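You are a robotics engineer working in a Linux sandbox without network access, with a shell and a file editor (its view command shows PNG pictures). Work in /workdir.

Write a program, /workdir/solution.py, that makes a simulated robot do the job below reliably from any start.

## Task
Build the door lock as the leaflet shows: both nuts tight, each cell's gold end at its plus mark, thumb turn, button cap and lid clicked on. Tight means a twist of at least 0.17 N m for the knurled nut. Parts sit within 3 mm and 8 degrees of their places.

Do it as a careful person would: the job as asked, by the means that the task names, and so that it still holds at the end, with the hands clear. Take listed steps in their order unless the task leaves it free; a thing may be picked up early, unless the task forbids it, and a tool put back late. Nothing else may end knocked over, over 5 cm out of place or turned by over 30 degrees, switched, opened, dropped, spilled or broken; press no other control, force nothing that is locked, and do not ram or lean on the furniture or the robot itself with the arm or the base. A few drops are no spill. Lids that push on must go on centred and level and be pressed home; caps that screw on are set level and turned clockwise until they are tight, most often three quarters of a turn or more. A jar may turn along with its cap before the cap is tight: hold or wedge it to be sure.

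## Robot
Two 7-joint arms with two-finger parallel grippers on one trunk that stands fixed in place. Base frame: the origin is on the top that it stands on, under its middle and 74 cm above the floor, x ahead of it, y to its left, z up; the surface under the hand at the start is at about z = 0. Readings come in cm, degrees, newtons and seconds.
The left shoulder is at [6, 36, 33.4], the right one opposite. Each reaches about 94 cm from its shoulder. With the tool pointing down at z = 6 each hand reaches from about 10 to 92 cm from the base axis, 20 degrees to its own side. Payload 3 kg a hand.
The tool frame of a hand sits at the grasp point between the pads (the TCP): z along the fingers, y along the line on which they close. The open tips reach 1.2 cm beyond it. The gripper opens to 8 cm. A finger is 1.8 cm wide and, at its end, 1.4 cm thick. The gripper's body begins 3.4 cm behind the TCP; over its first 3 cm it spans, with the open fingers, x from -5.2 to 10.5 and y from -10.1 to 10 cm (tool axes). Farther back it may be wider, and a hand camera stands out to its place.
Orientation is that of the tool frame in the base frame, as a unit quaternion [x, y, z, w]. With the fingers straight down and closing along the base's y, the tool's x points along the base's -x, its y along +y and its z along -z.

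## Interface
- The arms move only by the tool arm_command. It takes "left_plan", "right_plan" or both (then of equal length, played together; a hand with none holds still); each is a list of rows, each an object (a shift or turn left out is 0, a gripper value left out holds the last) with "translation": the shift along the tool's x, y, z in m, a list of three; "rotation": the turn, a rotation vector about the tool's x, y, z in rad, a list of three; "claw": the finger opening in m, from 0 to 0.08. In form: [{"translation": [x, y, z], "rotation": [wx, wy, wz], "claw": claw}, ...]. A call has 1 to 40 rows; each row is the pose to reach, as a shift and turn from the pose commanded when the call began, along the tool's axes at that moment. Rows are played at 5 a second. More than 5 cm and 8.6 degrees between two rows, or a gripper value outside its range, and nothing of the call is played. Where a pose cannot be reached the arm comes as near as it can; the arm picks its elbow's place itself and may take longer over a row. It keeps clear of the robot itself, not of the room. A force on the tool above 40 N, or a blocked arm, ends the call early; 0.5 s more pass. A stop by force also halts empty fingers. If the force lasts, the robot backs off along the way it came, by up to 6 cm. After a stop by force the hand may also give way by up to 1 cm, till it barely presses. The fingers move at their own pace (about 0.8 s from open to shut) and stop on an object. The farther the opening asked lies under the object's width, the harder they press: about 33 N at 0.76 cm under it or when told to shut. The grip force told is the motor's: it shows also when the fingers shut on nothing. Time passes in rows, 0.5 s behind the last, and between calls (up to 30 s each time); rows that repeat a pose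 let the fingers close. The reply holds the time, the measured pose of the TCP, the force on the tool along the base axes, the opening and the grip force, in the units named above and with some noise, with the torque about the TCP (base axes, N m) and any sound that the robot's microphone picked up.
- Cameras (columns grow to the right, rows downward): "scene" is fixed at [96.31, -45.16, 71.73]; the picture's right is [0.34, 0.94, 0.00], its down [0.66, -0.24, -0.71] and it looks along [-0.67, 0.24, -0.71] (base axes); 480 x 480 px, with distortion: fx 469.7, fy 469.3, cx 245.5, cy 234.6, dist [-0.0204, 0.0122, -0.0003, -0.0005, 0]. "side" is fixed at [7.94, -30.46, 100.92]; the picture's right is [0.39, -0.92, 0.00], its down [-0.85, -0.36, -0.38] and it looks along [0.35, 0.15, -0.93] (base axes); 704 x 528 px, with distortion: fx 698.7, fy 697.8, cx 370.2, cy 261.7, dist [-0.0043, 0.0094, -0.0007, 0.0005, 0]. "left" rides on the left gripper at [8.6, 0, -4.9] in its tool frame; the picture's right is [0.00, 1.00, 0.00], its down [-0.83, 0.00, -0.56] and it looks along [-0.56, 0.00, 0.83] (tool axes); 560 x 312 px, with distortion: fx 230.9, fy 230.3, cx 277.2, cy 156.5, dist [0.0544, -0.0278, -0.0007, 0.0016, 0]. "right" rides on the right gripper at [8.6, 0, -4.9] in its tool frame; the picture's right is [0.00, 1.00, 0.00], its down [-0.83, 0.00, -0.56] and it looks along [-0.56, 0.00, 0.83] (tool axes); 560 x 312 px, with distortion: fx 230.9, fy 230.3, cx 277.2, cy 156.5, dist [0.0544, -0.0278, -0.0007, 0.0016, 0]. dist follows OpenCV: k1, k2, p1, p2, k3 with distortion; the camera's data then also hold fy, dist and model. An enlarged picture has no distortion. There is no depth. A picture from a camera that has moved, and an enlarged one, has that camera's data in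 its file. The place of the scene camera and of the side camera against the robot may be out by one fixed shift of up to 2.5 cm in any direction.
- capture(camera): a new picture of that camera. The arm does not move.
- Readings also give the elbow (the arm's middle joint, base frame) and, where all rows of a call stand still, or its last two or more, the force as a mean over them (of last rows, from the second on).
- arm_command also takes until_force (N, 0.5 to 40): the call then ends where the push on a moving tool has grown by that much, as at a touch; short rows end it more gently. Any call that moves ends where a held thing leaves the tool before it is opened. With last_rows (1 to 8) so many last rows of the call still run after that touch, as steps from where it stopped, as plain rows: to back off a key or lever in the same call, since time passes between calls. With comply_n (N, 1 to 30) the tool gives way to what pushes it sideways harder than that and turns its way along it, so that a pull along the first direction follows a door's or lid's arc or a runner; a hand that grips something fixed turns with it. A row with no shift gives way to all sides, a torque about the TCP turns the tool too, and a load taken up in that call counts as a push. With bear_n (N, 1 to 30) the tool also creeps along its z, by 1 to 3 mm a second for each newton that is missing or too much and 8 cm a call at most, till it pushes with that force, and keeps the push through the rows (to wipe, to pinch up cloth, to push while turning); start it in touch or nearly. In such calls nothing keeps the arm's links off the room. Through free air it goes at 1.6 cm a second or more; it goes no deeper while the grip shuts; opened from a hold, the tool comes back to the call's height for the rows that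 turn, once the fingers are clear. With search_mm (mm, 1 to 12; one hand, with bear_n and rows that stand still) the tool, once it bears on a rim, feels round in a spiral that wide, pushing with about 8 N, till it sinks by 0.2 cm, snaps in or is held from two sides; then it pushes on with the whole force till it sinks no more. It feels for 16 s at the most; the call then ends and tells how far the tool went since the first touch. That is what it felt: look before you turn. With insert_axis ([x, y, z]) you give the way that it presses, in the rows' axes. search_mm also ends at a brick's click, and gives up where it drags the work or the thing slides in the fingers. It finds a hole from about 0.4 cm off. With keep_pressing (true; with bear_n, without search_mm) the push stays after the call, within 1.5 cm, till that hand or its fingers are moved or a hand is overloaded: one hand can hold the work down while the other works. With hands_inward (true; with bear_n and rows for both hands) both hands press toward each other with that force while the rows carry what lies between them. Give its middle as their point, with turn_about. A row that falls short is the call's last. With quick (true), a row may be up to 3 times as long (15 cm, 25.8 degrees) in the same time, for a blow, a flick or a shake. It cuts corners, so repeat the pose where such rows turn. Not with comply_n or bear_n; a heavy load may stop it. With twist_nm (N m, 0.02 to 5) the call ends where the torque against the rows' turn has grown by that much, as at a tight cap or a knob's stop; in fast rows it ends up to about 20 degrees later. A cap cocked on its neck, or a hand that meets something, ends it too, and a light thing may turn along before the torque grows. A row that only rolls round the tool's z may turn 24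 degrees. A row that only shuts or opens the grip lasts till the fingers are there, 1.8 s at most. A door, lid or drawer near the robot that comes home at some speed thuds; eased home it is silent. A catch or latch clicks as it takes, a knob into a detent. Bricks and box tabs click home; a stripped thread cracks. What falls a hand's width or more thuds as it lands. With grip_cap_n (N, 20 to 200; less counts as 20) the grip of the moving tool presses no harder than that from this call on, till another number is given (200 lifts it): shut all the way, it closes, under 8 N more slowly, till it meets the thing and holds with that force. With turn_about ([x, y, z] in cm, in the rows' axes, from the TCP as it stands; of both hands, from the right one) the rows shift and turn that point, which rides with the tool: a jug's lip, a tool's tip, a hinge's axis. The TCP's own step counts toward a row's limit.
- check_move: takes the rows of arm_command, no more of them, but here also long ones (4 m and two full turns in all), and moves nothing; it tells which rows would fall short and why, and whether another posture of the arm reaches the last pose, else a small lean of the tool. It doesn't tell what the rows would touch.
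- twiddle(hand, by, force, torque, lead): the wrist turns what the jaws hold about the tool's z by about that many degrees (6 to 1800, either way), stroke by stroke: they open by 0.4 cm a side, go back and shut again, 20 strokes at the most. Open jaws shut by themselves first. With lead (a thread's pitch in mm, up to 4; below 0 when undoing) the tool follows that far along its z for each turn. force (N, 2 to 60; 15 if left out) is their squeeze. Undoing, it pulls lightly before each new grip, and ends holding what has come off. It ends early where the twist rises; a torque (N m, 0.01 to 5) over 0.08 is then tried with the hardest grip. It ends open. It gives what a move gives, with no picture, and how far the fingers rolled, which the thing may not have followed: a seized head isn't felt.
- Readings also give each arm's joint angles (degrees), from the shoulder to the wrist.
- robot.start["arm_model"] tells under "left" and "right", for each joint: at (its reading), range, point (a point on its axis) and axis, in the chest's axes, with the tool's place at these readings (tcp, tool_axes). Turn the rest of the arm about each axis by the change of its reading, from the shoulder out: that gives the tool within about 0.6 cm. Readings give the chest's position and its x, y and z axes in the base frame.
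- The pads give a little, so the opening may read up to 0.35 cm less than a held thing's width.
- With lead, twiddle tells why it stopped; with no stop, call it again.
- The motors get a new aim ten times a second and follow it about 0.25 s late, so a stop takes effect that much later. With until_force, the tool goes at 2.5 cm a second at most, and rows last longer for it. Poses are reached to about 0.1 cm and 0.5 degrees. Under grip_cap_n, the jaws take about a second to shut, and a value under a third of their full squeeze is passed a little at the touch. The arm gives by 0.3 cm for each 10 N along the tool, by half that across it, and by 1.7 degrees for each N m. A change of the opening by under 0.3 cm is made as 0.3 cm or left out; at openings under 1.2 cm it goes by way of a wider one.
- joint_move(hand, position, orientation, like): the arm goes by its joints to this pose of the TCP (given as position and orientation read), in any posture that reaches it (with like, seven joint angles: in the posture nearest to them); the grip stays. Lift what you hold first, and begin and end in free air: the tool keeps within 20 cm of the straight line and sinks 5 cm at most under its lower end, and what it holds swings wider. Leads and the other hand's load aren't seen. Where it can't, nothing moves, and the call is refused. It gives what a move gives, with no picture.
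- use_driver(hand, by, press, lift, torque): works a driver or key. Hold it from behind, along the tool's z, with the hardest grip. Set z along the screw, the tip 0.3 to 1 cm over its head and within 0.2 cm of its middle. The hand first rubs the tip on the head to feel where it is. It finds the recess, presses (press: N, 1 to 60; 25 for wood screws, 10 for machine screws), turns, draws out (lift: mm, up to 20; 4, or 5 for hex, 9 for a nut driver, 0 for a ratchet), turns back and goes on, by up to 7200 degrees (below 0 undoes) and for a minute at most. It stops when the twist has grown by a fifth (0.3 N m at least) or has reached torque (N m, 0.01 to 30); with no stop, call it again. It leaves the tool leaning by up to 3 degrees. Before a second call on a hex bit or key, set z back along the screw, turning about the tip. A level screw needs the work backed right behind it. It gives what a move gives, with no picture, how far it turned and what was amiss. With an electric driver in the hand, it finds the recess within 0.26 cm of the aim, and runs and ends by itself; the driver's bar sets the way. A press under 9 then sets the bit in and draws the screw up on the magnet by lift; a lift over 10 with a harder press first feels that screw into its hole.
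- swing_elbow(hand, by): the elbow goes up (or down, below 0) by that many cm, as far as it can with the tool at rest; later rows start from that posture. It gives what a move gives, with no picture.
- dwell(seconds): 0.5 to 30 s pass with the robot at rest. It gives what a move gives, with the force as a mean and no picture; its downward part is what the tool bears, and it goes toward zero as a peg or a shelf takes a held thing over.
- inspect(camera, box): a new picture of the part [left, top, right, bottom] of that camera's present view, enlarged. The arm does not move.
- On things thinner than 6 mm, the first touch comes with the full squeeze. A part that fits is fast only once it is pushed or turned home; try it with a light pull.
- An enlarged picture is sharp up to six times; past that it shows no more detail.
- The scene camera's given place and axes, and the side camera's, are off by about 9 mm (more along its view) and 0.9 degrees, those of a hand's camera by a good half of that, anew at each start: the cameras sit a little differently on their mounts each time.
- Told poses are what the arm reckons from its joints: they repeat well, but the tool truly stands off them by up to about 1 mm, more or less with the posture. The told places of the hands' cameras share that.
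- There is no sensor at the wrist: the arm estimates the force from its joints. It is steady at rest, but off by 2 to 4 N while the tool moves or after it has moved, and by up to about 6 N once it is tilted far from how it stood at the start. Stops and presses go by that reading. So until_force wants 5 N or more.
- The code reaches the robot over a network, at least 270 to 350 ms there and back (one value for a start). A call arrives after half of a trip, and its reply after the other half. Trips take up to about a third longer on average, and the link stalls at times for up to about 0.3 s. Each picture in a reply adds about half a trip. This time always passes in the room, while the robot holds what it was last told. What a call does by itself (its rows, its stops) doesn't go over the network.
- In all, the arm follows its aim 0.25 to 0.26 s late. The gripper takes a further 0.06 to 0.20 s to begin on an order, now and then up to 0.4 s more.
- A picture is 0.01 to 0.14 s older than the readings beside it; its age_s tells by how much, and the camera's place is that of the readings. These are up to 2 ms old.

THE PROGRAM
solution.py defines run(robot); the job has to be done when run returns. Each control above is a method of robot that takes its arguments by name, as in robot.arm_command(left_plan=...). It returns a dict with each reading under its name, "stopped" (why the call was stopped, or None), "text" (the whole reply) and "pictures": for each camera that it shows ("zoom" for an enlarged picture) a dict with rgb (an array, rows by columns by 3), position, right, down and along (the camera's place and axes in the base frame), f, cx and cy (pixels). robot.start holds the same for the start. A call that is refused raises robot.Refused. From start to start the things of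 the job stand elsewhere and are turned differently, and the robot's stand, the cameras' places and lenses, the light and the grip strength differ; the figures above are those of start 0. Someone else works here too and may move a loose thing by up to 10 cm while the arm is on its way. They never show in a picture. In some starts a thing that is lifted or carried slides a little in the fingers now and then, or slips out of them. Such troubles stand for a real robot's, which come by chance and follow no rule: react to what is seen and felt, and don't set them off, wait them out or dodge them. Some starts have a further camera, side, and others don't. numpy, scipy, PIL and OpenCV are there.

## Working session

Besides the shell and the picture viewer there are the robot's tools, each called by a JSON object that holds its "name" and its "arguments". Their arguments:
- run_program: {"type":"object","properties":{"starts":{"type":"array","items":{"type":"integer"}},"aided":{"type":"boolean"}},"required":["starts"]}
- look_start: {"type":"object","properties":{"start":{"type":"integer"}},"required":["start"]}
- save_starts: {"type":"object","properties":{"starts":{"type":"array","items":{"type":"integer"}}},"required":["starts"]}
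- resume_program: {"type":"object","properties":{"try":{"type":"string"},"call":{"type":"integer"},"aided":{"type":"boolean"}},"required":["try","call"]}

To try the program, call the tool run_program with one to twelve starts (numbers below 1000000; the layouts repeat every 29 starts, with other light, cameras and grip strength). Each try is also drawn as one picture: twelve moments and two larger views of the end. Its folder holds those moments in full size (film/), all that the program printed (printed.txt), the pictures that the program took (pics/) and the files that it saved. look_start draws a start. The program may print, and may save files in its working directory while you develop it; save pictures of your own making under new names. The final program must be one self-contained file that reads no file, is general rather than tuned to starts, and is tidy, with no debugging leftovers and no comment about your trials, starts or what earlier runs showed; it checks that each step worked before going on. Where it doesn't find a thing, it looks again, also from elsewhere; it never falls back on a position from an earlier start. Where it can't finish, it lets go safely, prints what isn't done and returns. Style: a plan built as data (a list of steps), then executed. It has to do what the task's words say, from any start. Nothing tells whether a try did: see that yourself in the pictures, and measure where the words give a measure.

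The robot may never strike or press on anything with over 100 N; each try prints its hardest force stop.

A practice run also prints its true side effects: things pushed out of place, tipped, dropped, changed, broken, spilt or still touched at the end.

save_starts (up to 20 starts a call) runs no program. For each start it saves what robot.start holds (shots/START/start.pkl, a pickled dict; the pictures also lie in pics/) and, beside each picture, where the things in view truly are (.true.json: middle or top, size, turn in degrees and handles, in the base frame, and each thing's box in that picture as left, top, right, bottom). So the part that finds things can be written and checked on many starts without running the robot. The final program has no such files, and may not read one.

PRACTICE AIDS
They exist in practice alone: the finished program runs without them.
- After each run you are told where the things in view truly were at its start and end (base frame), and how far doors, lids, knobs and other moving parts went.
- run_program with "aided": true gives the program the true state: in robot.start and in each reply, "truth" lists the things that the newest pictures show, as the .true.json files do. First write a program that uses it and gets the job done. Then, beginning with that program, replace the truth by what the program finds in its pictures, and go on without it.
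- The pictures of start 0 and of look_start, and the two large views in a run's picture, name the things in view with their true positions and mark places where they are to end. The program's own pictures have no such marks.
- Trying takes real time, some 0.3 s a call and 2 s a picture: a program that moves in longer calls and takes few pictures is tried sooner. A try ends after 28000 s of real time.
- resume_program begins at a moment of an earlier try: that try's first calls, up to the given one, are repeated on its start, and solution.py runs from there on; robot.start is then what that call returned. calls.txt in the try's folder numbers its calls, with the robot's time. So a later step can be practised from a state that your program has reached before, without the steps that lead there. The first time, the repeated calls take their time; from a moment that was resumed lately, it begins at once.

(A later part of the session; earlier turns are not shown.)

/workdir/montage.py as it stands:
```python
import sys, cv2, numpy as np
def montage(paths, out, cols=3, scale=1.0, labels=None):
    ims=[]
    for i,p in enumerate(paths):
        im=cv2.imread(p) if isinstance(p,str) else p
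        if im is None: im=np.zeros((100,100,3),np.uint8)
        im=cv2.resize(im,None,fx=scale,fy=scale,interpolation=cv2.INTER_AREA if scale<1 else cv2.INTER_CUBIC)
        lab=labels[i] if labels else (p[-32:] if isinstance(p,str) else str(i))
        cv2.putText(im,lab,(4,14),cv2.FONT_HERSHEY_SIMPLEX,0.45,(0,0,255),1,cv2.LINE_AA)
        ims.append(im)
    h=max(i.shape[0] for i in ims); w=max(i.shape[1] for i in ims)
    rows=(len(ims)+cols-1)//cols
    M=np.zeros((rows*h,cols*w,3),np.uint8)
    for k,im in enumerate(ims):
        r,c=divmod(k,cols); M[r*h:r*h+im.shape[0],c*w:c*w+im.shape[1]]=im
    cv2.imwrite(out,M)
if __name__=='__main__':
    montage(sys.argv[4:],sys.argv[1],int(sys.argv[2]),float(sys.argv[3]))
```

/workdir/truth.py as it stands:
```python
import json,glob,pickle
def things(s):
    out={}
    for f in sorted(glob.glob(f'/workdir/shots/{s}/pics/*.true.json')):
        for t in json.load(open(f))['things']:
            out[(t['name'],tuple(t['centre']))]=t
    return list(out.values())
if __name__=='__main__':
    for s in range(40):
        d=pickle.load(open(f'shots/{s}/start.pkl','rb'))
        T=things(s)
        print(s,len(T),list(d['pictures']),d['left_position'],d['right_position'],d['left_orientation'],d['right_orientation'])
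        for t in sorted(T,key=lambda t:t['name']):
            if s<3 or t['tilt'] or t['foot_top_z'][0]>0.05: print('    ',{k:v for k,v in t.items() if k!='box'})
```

```bash
cd /workdir; ls runs/004_start6 runs/004_start6/*/; cat runs/004_start6/calls.txt | cut -c1-300; head -60 runs/004_start6/printed.txt
```

```text
runs/004_start6:
calls.txt
film
film.png
pics
printed.txt
solution.py

runs/004_start6/film/:
00_0s.png
01_0s.png
02_5s.png
03_5s.png
04_5s.png
05_5s.png
06_10s.png
07_10s.png
08_10s.png
09_10s.png
10_12s.png
11_12s.png

runs/004_start6/pics/:
000_left.json
000_left.png
000_right.json
000_right.png
000_scene.json
000_scene.png
000_side.json
000_side.png
002_side.json
002_side.png
003_zoom.json
003_zoom.png
004_zoom.json
004_zoom.png
005_zoom.json
005_zoom.png
007_zoom.json
007_zoom.png
008_zoom.json
008_zoom.png
009_zoom.json
009_zoom.png
012_right.json
012_right.png
013_zoom.json
013_zoom.png
014_zoom.json
014_zoom.png
1 3.3 s arm_command
2 3.6 s capture
3 4.1 s inspect
4 4.6 s inspect
5 5.1 s inspect
6 5.6 s inspect
7 6.0 s inspect
8 6.5 s inspect
9 10.3 s arm_command
10 10.6 s capture
11 11.1 s inspect
12 11.6 s inspect
t: 3.3
left_position: [40.74, 32.42, 44.18]
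left_orientation: [0.004, 1.0, 0.004, 0.003]
left_force: [0.3, 0.5, 0.0]
left_ft_torque: [-0.39, -0.04, 0.05]
left_gripper_width: 8.0
left_grip_force: 0.0
left_joint angles: [23.0, -39.7, -12.6, 138.2, -8.7, 80.6, 14.1]
left_elbow: [-6.19, 43.1, 62.91]
right_position: [44.72, -49.23, 32.9]
right_orientation: [-0.001, 1.0, 0.0, 0.0]
right_force: [-1.0, 0.1, -0.5]
right_ft_torque: [0.19, 0.04, -0.06]
right_gripper_width: 8.0
right_grip_force: 0.1
right_joint angles: [-19.1, -23.9, 0.2, 143.9, 0.1, 60.0, -19.0]
right_elbow: [1.0, -34.18, 65.59]
left joints allow a turn about the tool's z of: [280.0, -180.0]
chest position: [0.0, -0.02, 33.41]
chest axes: [[1.0, 0.0001, 0.0], [-0.0001, 1.0, 0.0], [0.0, 0.0, 1.0]]
stops so far: 1, the hardest at 43 N
stopped in row 12 (left hand): the force on the tool passed its limit at 43 N (the readings are from after the stop); the commanded pose is now the measured one
{'stopped': <class 'str'>, 'text': <class 'str'>, 't': <class 'float'>, 'left_position': <class 'list'>, 'left_orientation': <class 'list'>, 'left_force': <class 'list'>, 'left_ft_torque': <class 'list'>, 'left_gripper_width': <class 'float'>, 'left_grip_force': <class 'float'>, 'left_joint angles': <class 'list'>, 'left_elbow': <class 'list'>, 'right_position': <class 'list'>, 'right_orientation': <class 'list'>, 'right_force': <class 'list'>, 'right_ft_torque': <class 'list'>, 'right_gripper_width': <class 'float'>, 'right_grip_force': <class 'float'>, 'right_joint angles': <class 'list'>, 'right_elbow': <class 'list'>, "left joints allow a turn about the tool's z of": <class 'list'>, 'chest position': <class 'list'>, 'chest axes': <class 'list'>, 'stops so far': <class 'str'>, 'stopped in row 12 (left hand)': <class 'str'>, 'truth': <class 'list'>, 'pictures': <class 'dict'>}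 []
taken
2.51 times; it has an f, cx and cy of its own
{'position': array([ 22.16, -29.83, 101.58]), 'right': array([ 0.6973, -0.7168,  0.    ]), 'down': array([-0.7012, -0.682 , -0.2078]), 'along': array([ 0.1489,  0.1449, -0.9782]), 'f': 1413.9, 'cx': 402.9, 'cy': 694.4, 'age_s': 0.093, 'rgb': (525, 704, 3)}
5.03 times; it has an f, cx and cy of its own
{'position': array([ 22.16, -29.83, 101.58]), 'right': array([ 0.6973, -0.7168,  0.    ]), 'down': array([-0.7012, -0.682 , -0.2078]), 'along': array([ 0.1489,  0.1449, -0.9782]), 'f': 2827.0, 'cx': 780.5, 'cy': 1352.6, 'age_s': 0.083, 'rgb': (525, 704, 3)}
5.03 times; it has an f, cx and cy of its own
{'position': array([ 22.16, -29.83, 101.58]), 'right': array([ 0.6973, -0.7168,  0.    ]), 'down': array([-0.7012, -0.682 , -0.2078]), 'along': array([ 0.1489,  0.1449, -0.9782]), 'f': 2828.7, 'cx': 126.9, 'cy': 1353.0, 'age_s': 0.084, 'rgb': (525, 704, 3)}
5.03 times; it has an f, cx and cy of its own
{'position': array([ 22.16, -29.83, 101.58]), 'right': array([ 0.6973, -0.7168,  0.    ]), 'down': array([-0.7012, -0.682 , -0.2078]), 'along': array([ 0.1489,  0.1449, -0.9782]), 'f': 2827.0, 'cx': 780.5, 'cy': 950.2, 'age_s': 0.084, 'rgb': (525, 704, 3)}
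5.03 times; it has an f, cx and cy of its own
{'position': array([ 22.16, -29.83, 101.58]), 'right': array([ 0.6973, -0.7168,  0.    ]), 'down': array([-0.7012, -0.682 , -0.2078]), 'along': array([ 0.1489,  0.1449, -0.9782]), 'f': 2827.0, 'cx': 126.9, 'cy': 950.2, 'age_s': 0.074, 'rgb': (525, 704, 3)}
4.40 times; it has an f, cx and cy of its own
{'position': array([ 22.16, -29.83, 101.58]), 'right': array([ 0.6973, -0.7168,  0.    ]), 'down': array([-0.7012, -0.682 , -0.2078]), 'along': array([ 0.1489,  0.1449, -0.9782]), 'f': 2473.1, 'cx': 418.8, 'cy': 115.7, 'age_s': 0.064, 'rgb': (525, 704, 3)}
t: 10.3
left_position: [40.79, 32.37, 44.15]
left_orientation: [0.004, 1.0, 0.004, 0.003]
left_force: [1.1, 0.2, 0.8]
left_ft_torque: [-0.36, 0.09, 0.07]
left_gripper_width: 8.0
left_grip_force: 0.1
left_joint angles: [23.0, -39.5, -12.7, 138.1, -8.6, 80.6, 14.1]
left_elbow: [-6.09, 43.09, 62.88]
right_position: [38.07, -12.02, 25.05]
right_orientation: [-0.461, 0.887, 0.001, 0.0]
right_force: [-0.9, 0.2, -0.3]
right_ft_torque: [0.01, -0.1, 0.03]
right_gripper_width: 8.0
right_grip_force: 0.0
right_joint angles: [14.3, -20.4, 22.9, 151.8, 10.8, 47.6, -26.3]
right_elbow: [1.41, -33.8, 65.7]
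right joints allow a turn about the tool's z of: [180.0, -230.0]
chest position: [0.0, -0.02, 33.41]
chest axes: [[1.0, 0.0, 0.0], [0.0, 1.0, 0.0], [0.0, 0.0, 1.0]]
stops so far: 1, the hardest at 43 N
{'stopped': <class 'NoneType'>, 'text': <class 'str'>, 't': <class 'float'>, 'left_position': <class 'list'>, 'left_orientation': <class 'list'>, 'left_force': <class 'list'>, 'left_ft_torque': <class 'list'>, 'left_gripper_width': <class 'float'>, 'left_grip_force': <class 'float'>, 'left_joint angles': <class 'list'>, 'left_elbow': <class 'list'>, 'right_position': <class 'list'>, 'right_orientation': <class 'list'>, 'right_force': <class 'list'>, 'right_ft_torque': <class 'list'>, 'right_gripper_width': <class 'float'>, 'right_grip_force': <class 'float'>, 'right_joint angles': <class 'list'>, 'right_elbow': <class 'list'>, "right joints allow a turn about the tool's z of": <class 'list'>, 'chest position': <class 'list'>, 'chest axes': <class 'list'>, 'stops so far': <class 'str'>, 'truth': <class 'list'>, 'pictures': <class 'dict'>} []
taken
{'position': array([ 33.22, -19.11,  29.98]), 'right': array([-0.8181,  0.5751,  0.0016]), 'down': array([0.477 , 0.677 , 0.5605]), 'along': array([ 0.3213,  0.4592, -0.8282]), 'f': 720.4, 'cx': 364.2, 'cy': 175.9, 'age_s': 0.09, 'rgb': (312, 560, 3)}
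```

View /workdir/runs/004_start6/film.png

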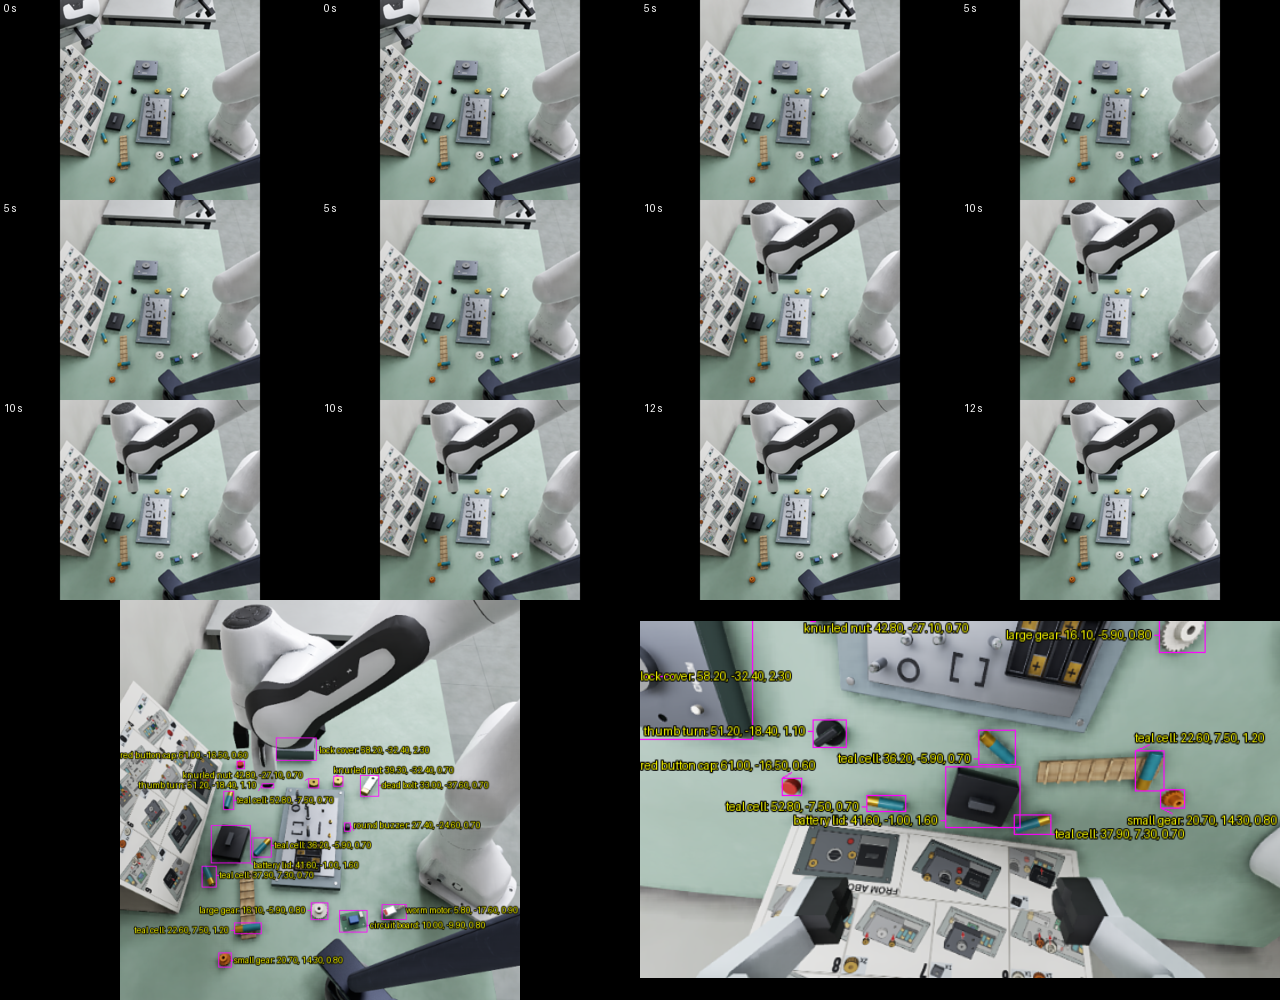

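```bash
cd /workdir; P=runs/004_start6/pics; python3 montage.py view/a.png 2 1.35 $P/004_zoom.png $P/005_zoom.png $P/007_zoom.png $P/008_zoom.png; python3 montage.py view/b.png 2 1.35 $P/009_zoom.png $P/003_zoom.png $P/013_zoom.png $P/014_zoom.png
```

```text
(no output)
```

View /workdir/view/a.png

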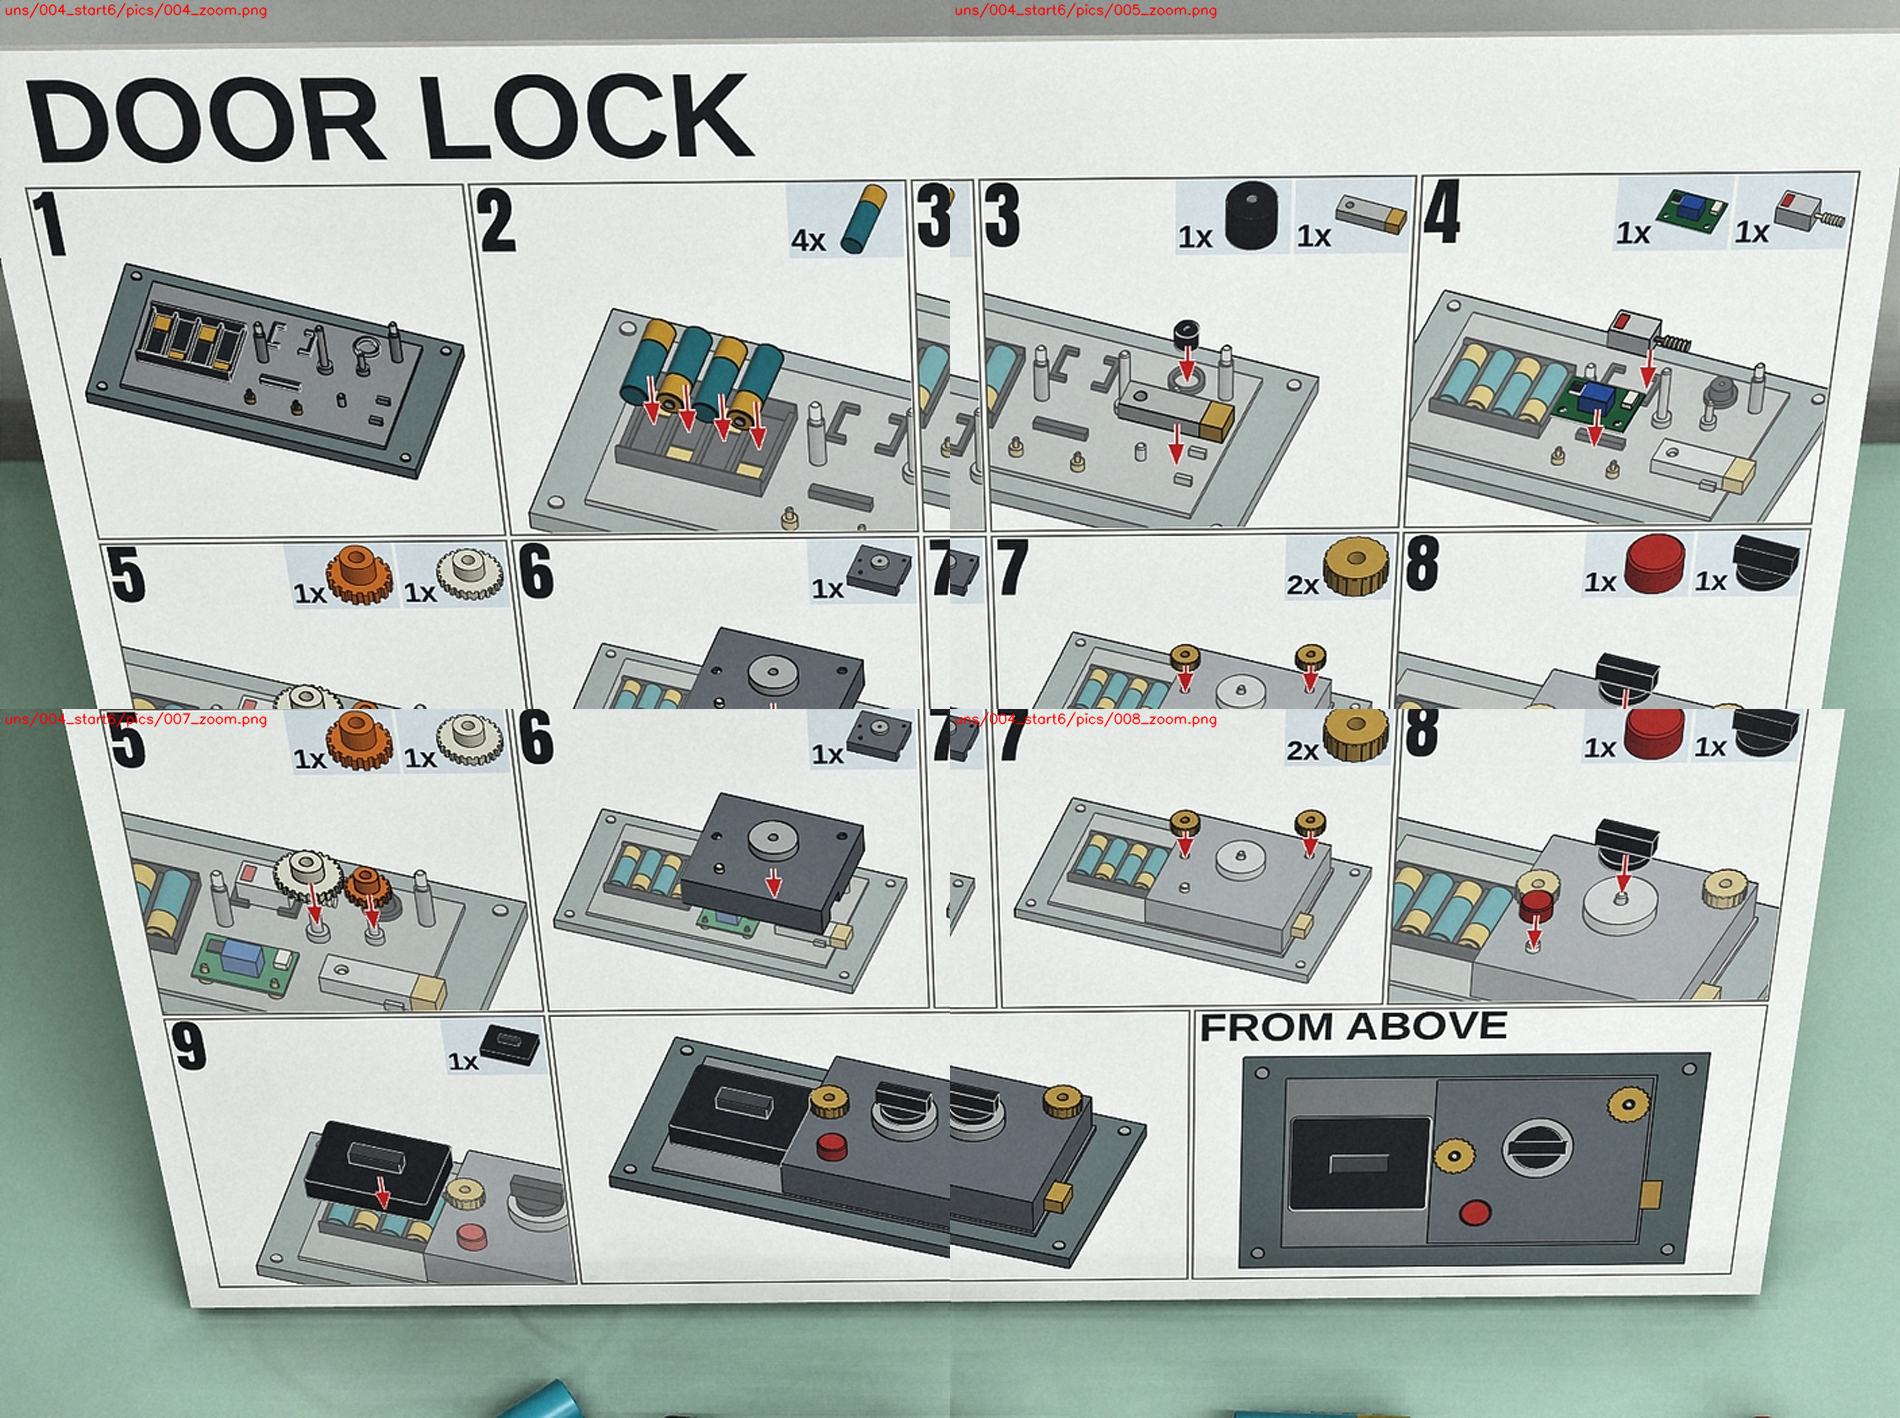

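View /workdir/view/b.png

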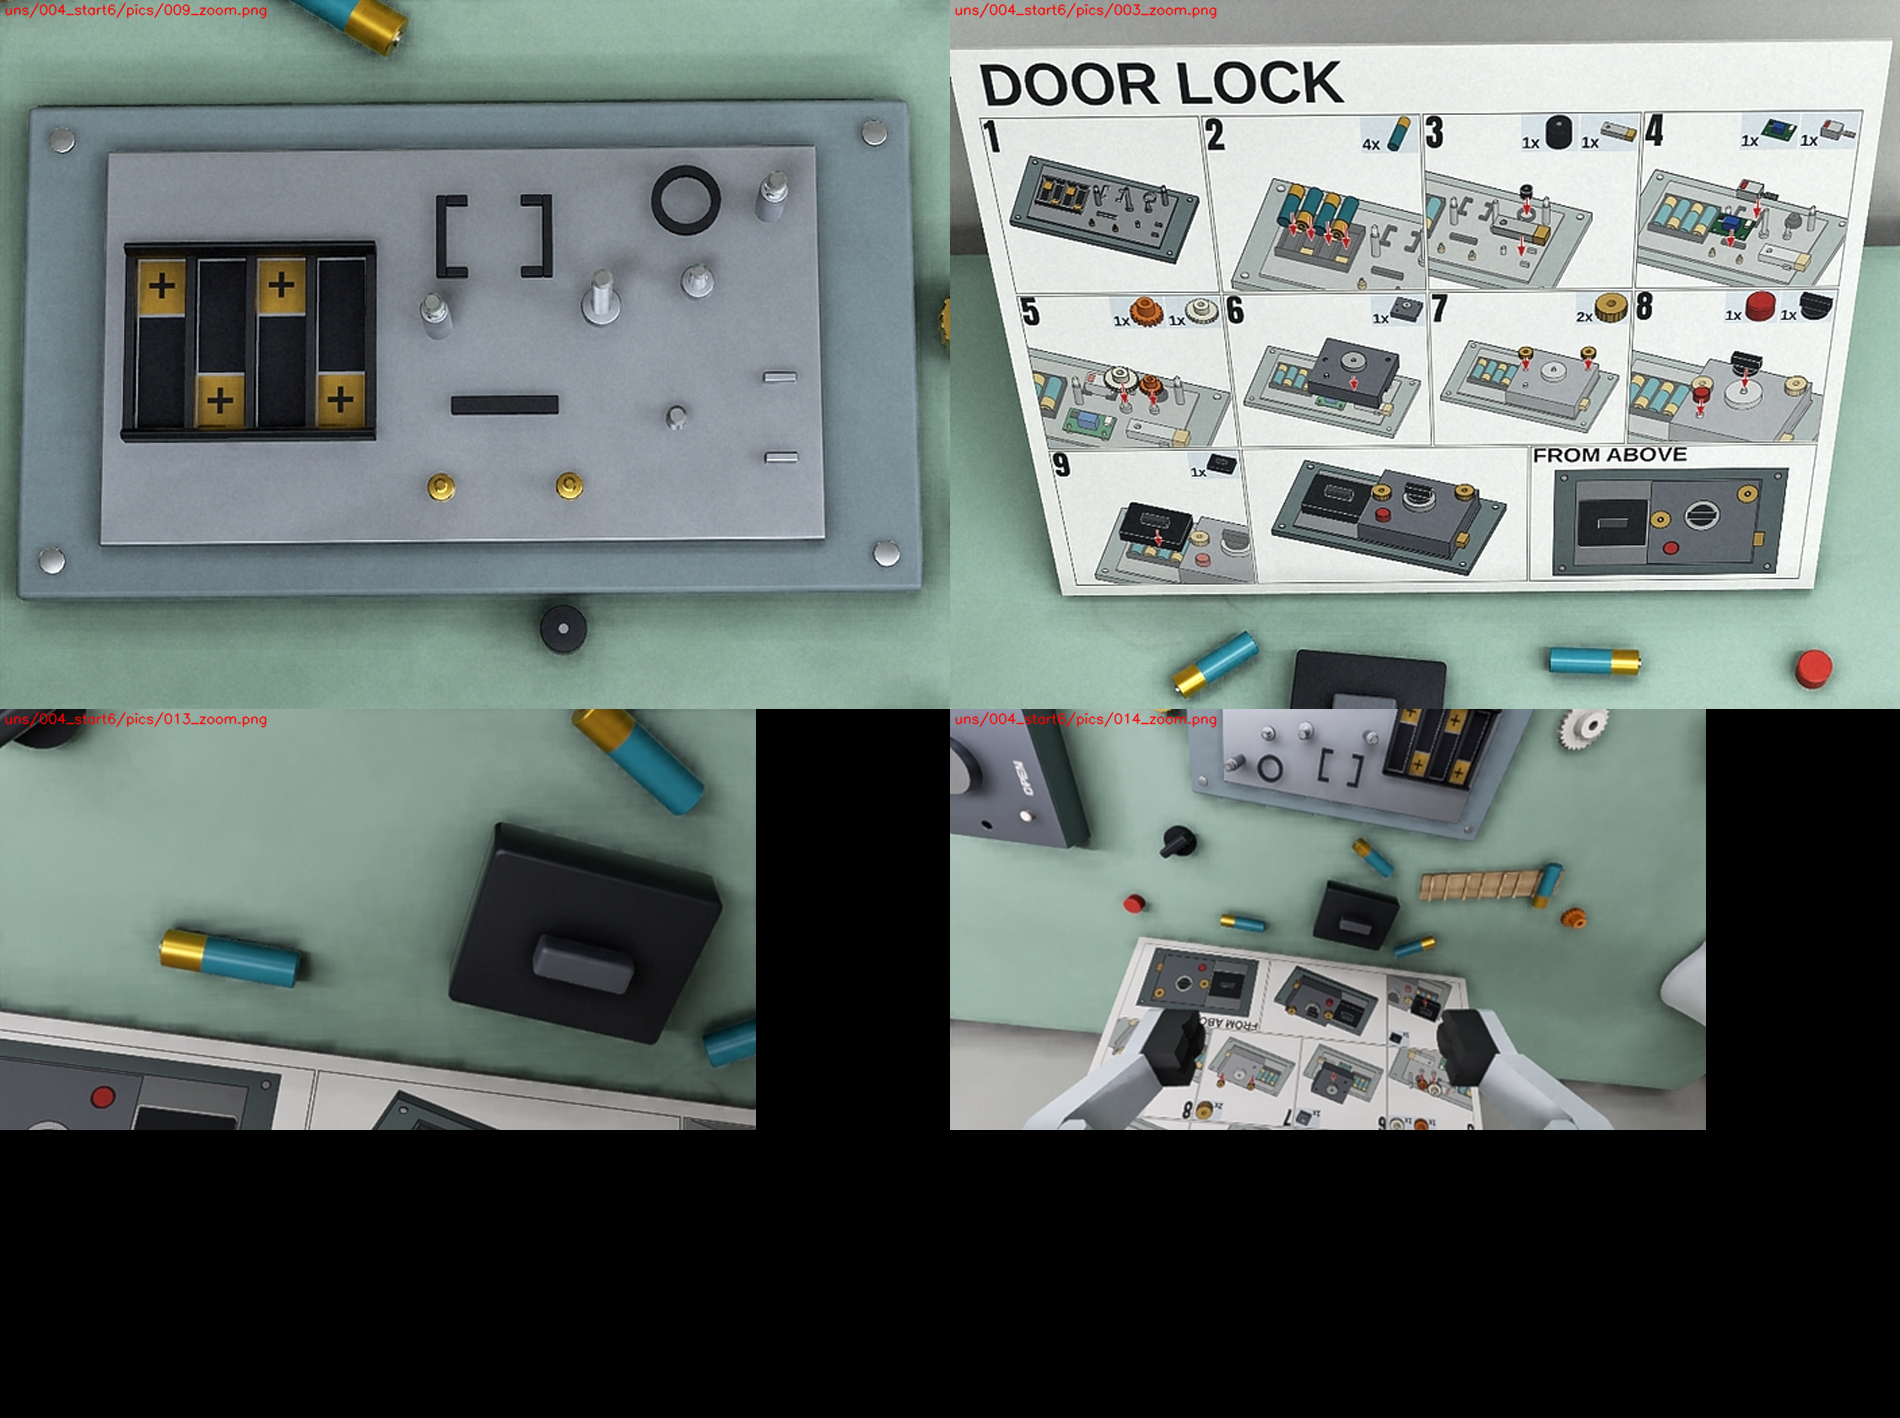

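```bash
cd /workdir
cat > lay.py <<'EOF'
from truth import things
import numpy as np
import cv2
M=np.full((1100,1500,3),255,np.uint8)
def px(x,y): return (int(750-y*10),int(950-x*10))
col={'teal cell':(200,150,0),'lock cover':(80,80,80),'battery lid':(0,0,0),'knurled nut':(0,200,255),'dead bolt':(255,0,255),'round buzzer':(255,0,0),'worm motor':(0,0,160),'large gear':(180,180,180),'small gear':(0,120,255),'circuit board':(0,130,0),'thumb turn':(100,0,100),'red button cap':(0,0,255)}
for s in range(29):
    T=things(s)
    near=[]
    for t in T:
        x,y,_=t['centre']
        if s in(8,16,18): y=-y
        cv2.circle(M,px(x,y),6,col[t['name']],-1); cv2.putText(M,str(s),(px(x,y)[0]+6,px(x,y)[1]),0,0.35,(0,0,0),1)
        r=np.hypot(x-6,y+36); l=np.hypot(x-6,y-36)
        if r<26 or np.hypot(x,y)<16: near.append((t['name'],x,y,round(r,1),round(l,1)))
    print(s,near)
for y in(36,-36):
    for r in (8,25,80): cv2.circle(M,px(6,y),r*10,(0,0,0),1)
cv2.circle(M,px(0,0),40,(0,0,0),2)
for i,(k,c) in enumerate(col.items()): cv2.putText(M,k,(10,20+20*i),0,0.6,c,2)
cv2.imwrite('view/a.png',M)
EOF
python3 lay.py
```

```text
0 [('dead bolt', 28.7, -31.3, np.float64(23.2), np.float64(71.0)), ('worm motor', 10.7, 4.1, np.float64(40.4), np.float64(32.2)), ('large gear', 14.5, -2.9, np.float64(34.2), np.float64(39.8)), ('circuit board', 12.3, -10.2, np.float64(26.6), np.float64(46.6))]
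1 [('dead bolt', 31.1, -42.2, np.float64(25.9), np.float64(82.1))]
2 [('round buzzer', 18.7, -31.4, np.float64(13.5), np.float64(68.6)), ('knurled nut', 25.0, -45.7, np.float64(21.3), np.float64(83.9)), ('thumb turn', 30.9, -39.7, np.float64(25.2), np.float64(79.7))]
3 [('dead bolt', 30.8, -29.8, np.float64(25.6), np.float64(70.3)), ('circuit board', 12.3, -23.3, np.float64(14.2), np.float64(59.6))]
4 [('dead bolt', 19.5, -25.3, np.float64(17.2), np.float64(62.8)), ('worm motor', 12.2, 4.1, np.float64(40.6), np.float64(32.5)), ('circuit board', 14.2, -5.3, np.float64(31.8), np.float64(42.1))]
5 [('dead bolt', 25.7, -27.6, np.float64(21.4), np.float64(66.6)), ('worm motor', 16.1, -20.1, np.float64(18.8), np.float64(57.0))]
6 [('round buzzer', 27.4, -24.6, np.float64(24.2), np.float64(64.3)), ('worm motor', 5.8, -17.6, np.float64(18.4), np.float64(53.6)), ('circuit board', 10.0, -9.9, np.float64(26.4), np.float64(46.1))]
7 [('large gear', 22.4, -26.3, np.float64(19.1), np.float64(64.4)), ('small gear', 16.6, -19.5, np.float64(19.6), np.float64(56.5))]
8 [('worm motor', 26.0, -36.2, np.float64(20.0), np.float64(74.9)), ('lock cover', 19.1, -18.9, np.float64(21.5), np.float64(56.4))]
9 [('dead bolt', 27.5, -40.6, np.float64(22.0), np.float64(79.6)), ('round buzzer', 13.1, -20.5, np.float64(17.0), np.float64(56.9)), ('knurled nut', 19.7, -46.7, np.float64(17.4), np.float64(83.8)), ('red button cap', 19.6, -35.3, np.float64(13.6), np.float64(72.6))]Traceback (most recent call last):
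  File "/workdir/lay.py", line 13, in <module>
    cv2.circle(M,px(x,y),6,col[t['name']],-1); cv2.putText(M,str(s),(px(x,y)[0]+6,px(x,y)[1]),0,0.35,(0,0,0),1)
                           ~~~^^^^^^^^^^^
KeyError: 'leaflet'
```

View /workdir/view/a.png

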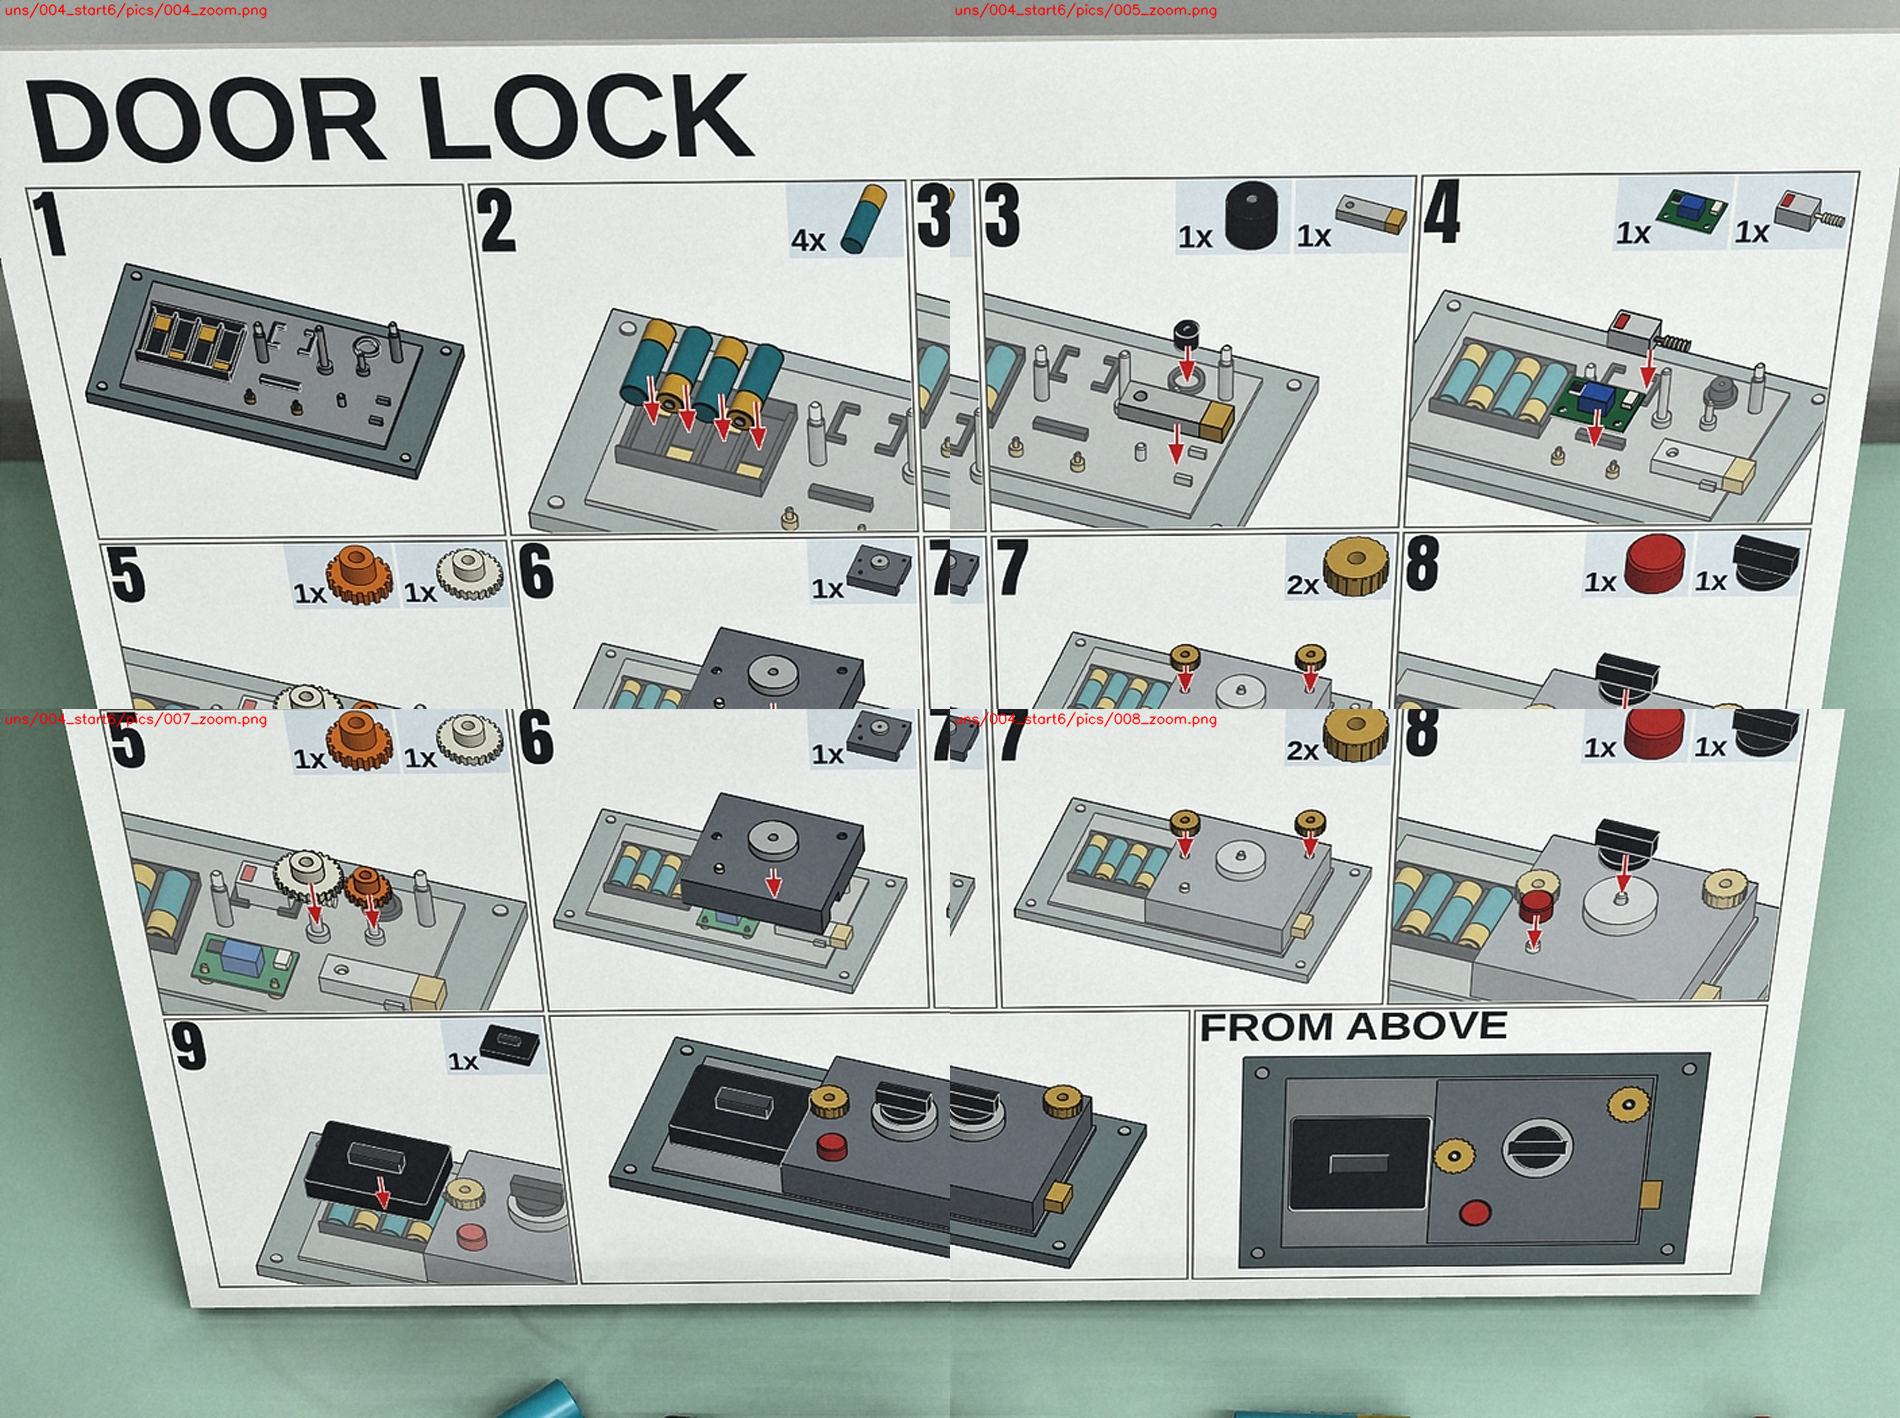

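```bash
cd /workdir; cat > lay.py <<'EOF'
from truth import things
import numpy as np
import cv2
M=np.full((900,1500,3),255,np.uint8)
def px(x,y): return (int(750-y*10),int(800-x*10))
col={'teal cell':(200,150,0),'lock cover':(80,80,80),'battery lid':(0,0,0),'knurled nut':(0,200,255),'dead bolt':(255,0,255),'round buzzer':(255,0,0),'worm motor':(0,0,160),'large gear':(180,180,180),'small gear':(0,120,255),'circuit board':(0,130,0),'thumb turn':(100,0,100),'red button cap':(0,0,255)}
for s in range(29):
    T=things(s)
    near=[]
    for t in T:
        if t['name'] not in col: print(s,t); continue
        x,y,_=t['centre']
        cv2.circle(M,px(x,y),6,col[t['name']],-1); cv2.putText(M,str(s),(px(x,y)[0]+6,px(x,y)[1]),0,0.35,(0,0,0),1)
        r=np.hypot(x-6,y+36); l=np.hypot(x-6,y-36)
        if min(r,l)<22 or np.hypot(x,y)<13: near.append(f"{t['name'].split()[-1]}({x},{y}) r{r:.0f} l{l:.0f}")
    print(s,near)
for y in(36,-36):
    for r in (8,25,80): cv2.circle(M,px(6,y),r*10,(0,0,0),1)
cv2.circle(M,px(0,0),40,(0,0,0),2)
for i,(k,c) in enumerate(col.items()): cv2.putText(M,k,(10,20+20*i),0,0.6,c,2)
cv2.imwrite('view/c.png',M)
EOF
python3 lay.py
```

```text
0 ['motor(10.7,4.1) r40 l32']
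1 []
2 ['buzzer(18.7,-31.4) r14 l69', 'nut(25.0,-45.7) r21 l84']
3 ['gear(18.9,19.6) r57 l21', 'board(12.3,-23.3) r14 l60']
4 ['bolt(19.5,-25.3) r17 l63', 'motor(12.2,4.1) r41 l32']
5 ['bolt(25.7,-27.6) r21 l67', 'motor(16.1,-20.1) r19 l57']
6 ['motor(5.8,-17.6) r18 l54']
7 ['gear(22.4,-26.3) r19 l64', 'gear(16.6,-19.5) r20 l57']
8 ['motor(26.0,36.2) r75 l20', 'cover(19.1,18.9) r56 l22']
9 ['bolt(27.5,-40.6) r22 l80', 'buzzer(13.1,-20.5) r17 l57', 'nut(19.7,-46.7) r17 l84', 'cap(19.6,-35.3) r14 l73']
10 {'name': 'leaflet', 'centre': [60.4, -21.7, 13.3], 'size': [42.0, 19.3, 26.5], 'yaw': -92.0, 'tilt': 0, 'foot_top_z': [0.0, 26.5], 'box': [368, -15, 692, 224]}
10 ['bolt(25.4,-39.6) r20 l78', 'gear(13.3,-17.1) r20 l54']
11 ['bolt(10.0,-21.0) r16 l57', 'nut(19.7,-39.0) r14 l76']
12 ['motor(10.4,-6.7) r30 l43']
13 ['board(17.5,-23.6) r17 l61']
14 ['gear(5.4,-19.4) r17 l55']
15 ['bolt(23.3,-25.7) r20 l64', 'gear(11.5,-24.6) r13 l61']
16 []
17 ['buzzer(19.2,-26.5) r16 l64', 'gear(20.0,-22.1) r20 l60']
18 []
19 ['motor(10.5,3.6) r40 l33', 'gear(20.4,-20.1) r21 l58']
20 ['bolt(23.2,-23.8) r21 l62', 'motor(13.2,21.5) r58 l16', 'board(11.9,-1.1) r35 l38']
21 ['gear(17.8,17.8) r55 l22']
22 ['bolt(4.7,-24.1) r12 l60', 'gear(16.3,-25.2) r15 l62']
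23 ['bolt(20.4,-24.4) r18 l62', 'board(8.1,-15.4) r21 l51', 'cell(10.3,0.1) r36 l36']
24 ['gear(17.4,19.8) r57 l20']
25 ['bolt(20.1,-26.1) r17 l64', 'gear(8.3,-18.8) r17 l55']
26 ['buzzer(20.4,-22.4) r20 l60']
27 ['board(16.9,22.1) r59 l18', 'nut(26.9,-39.9) r21 l79']
28 ['bolt(11.8,-20.5) r17 l57', 'buzzer(22.9,-44.9) r19 l83']
```

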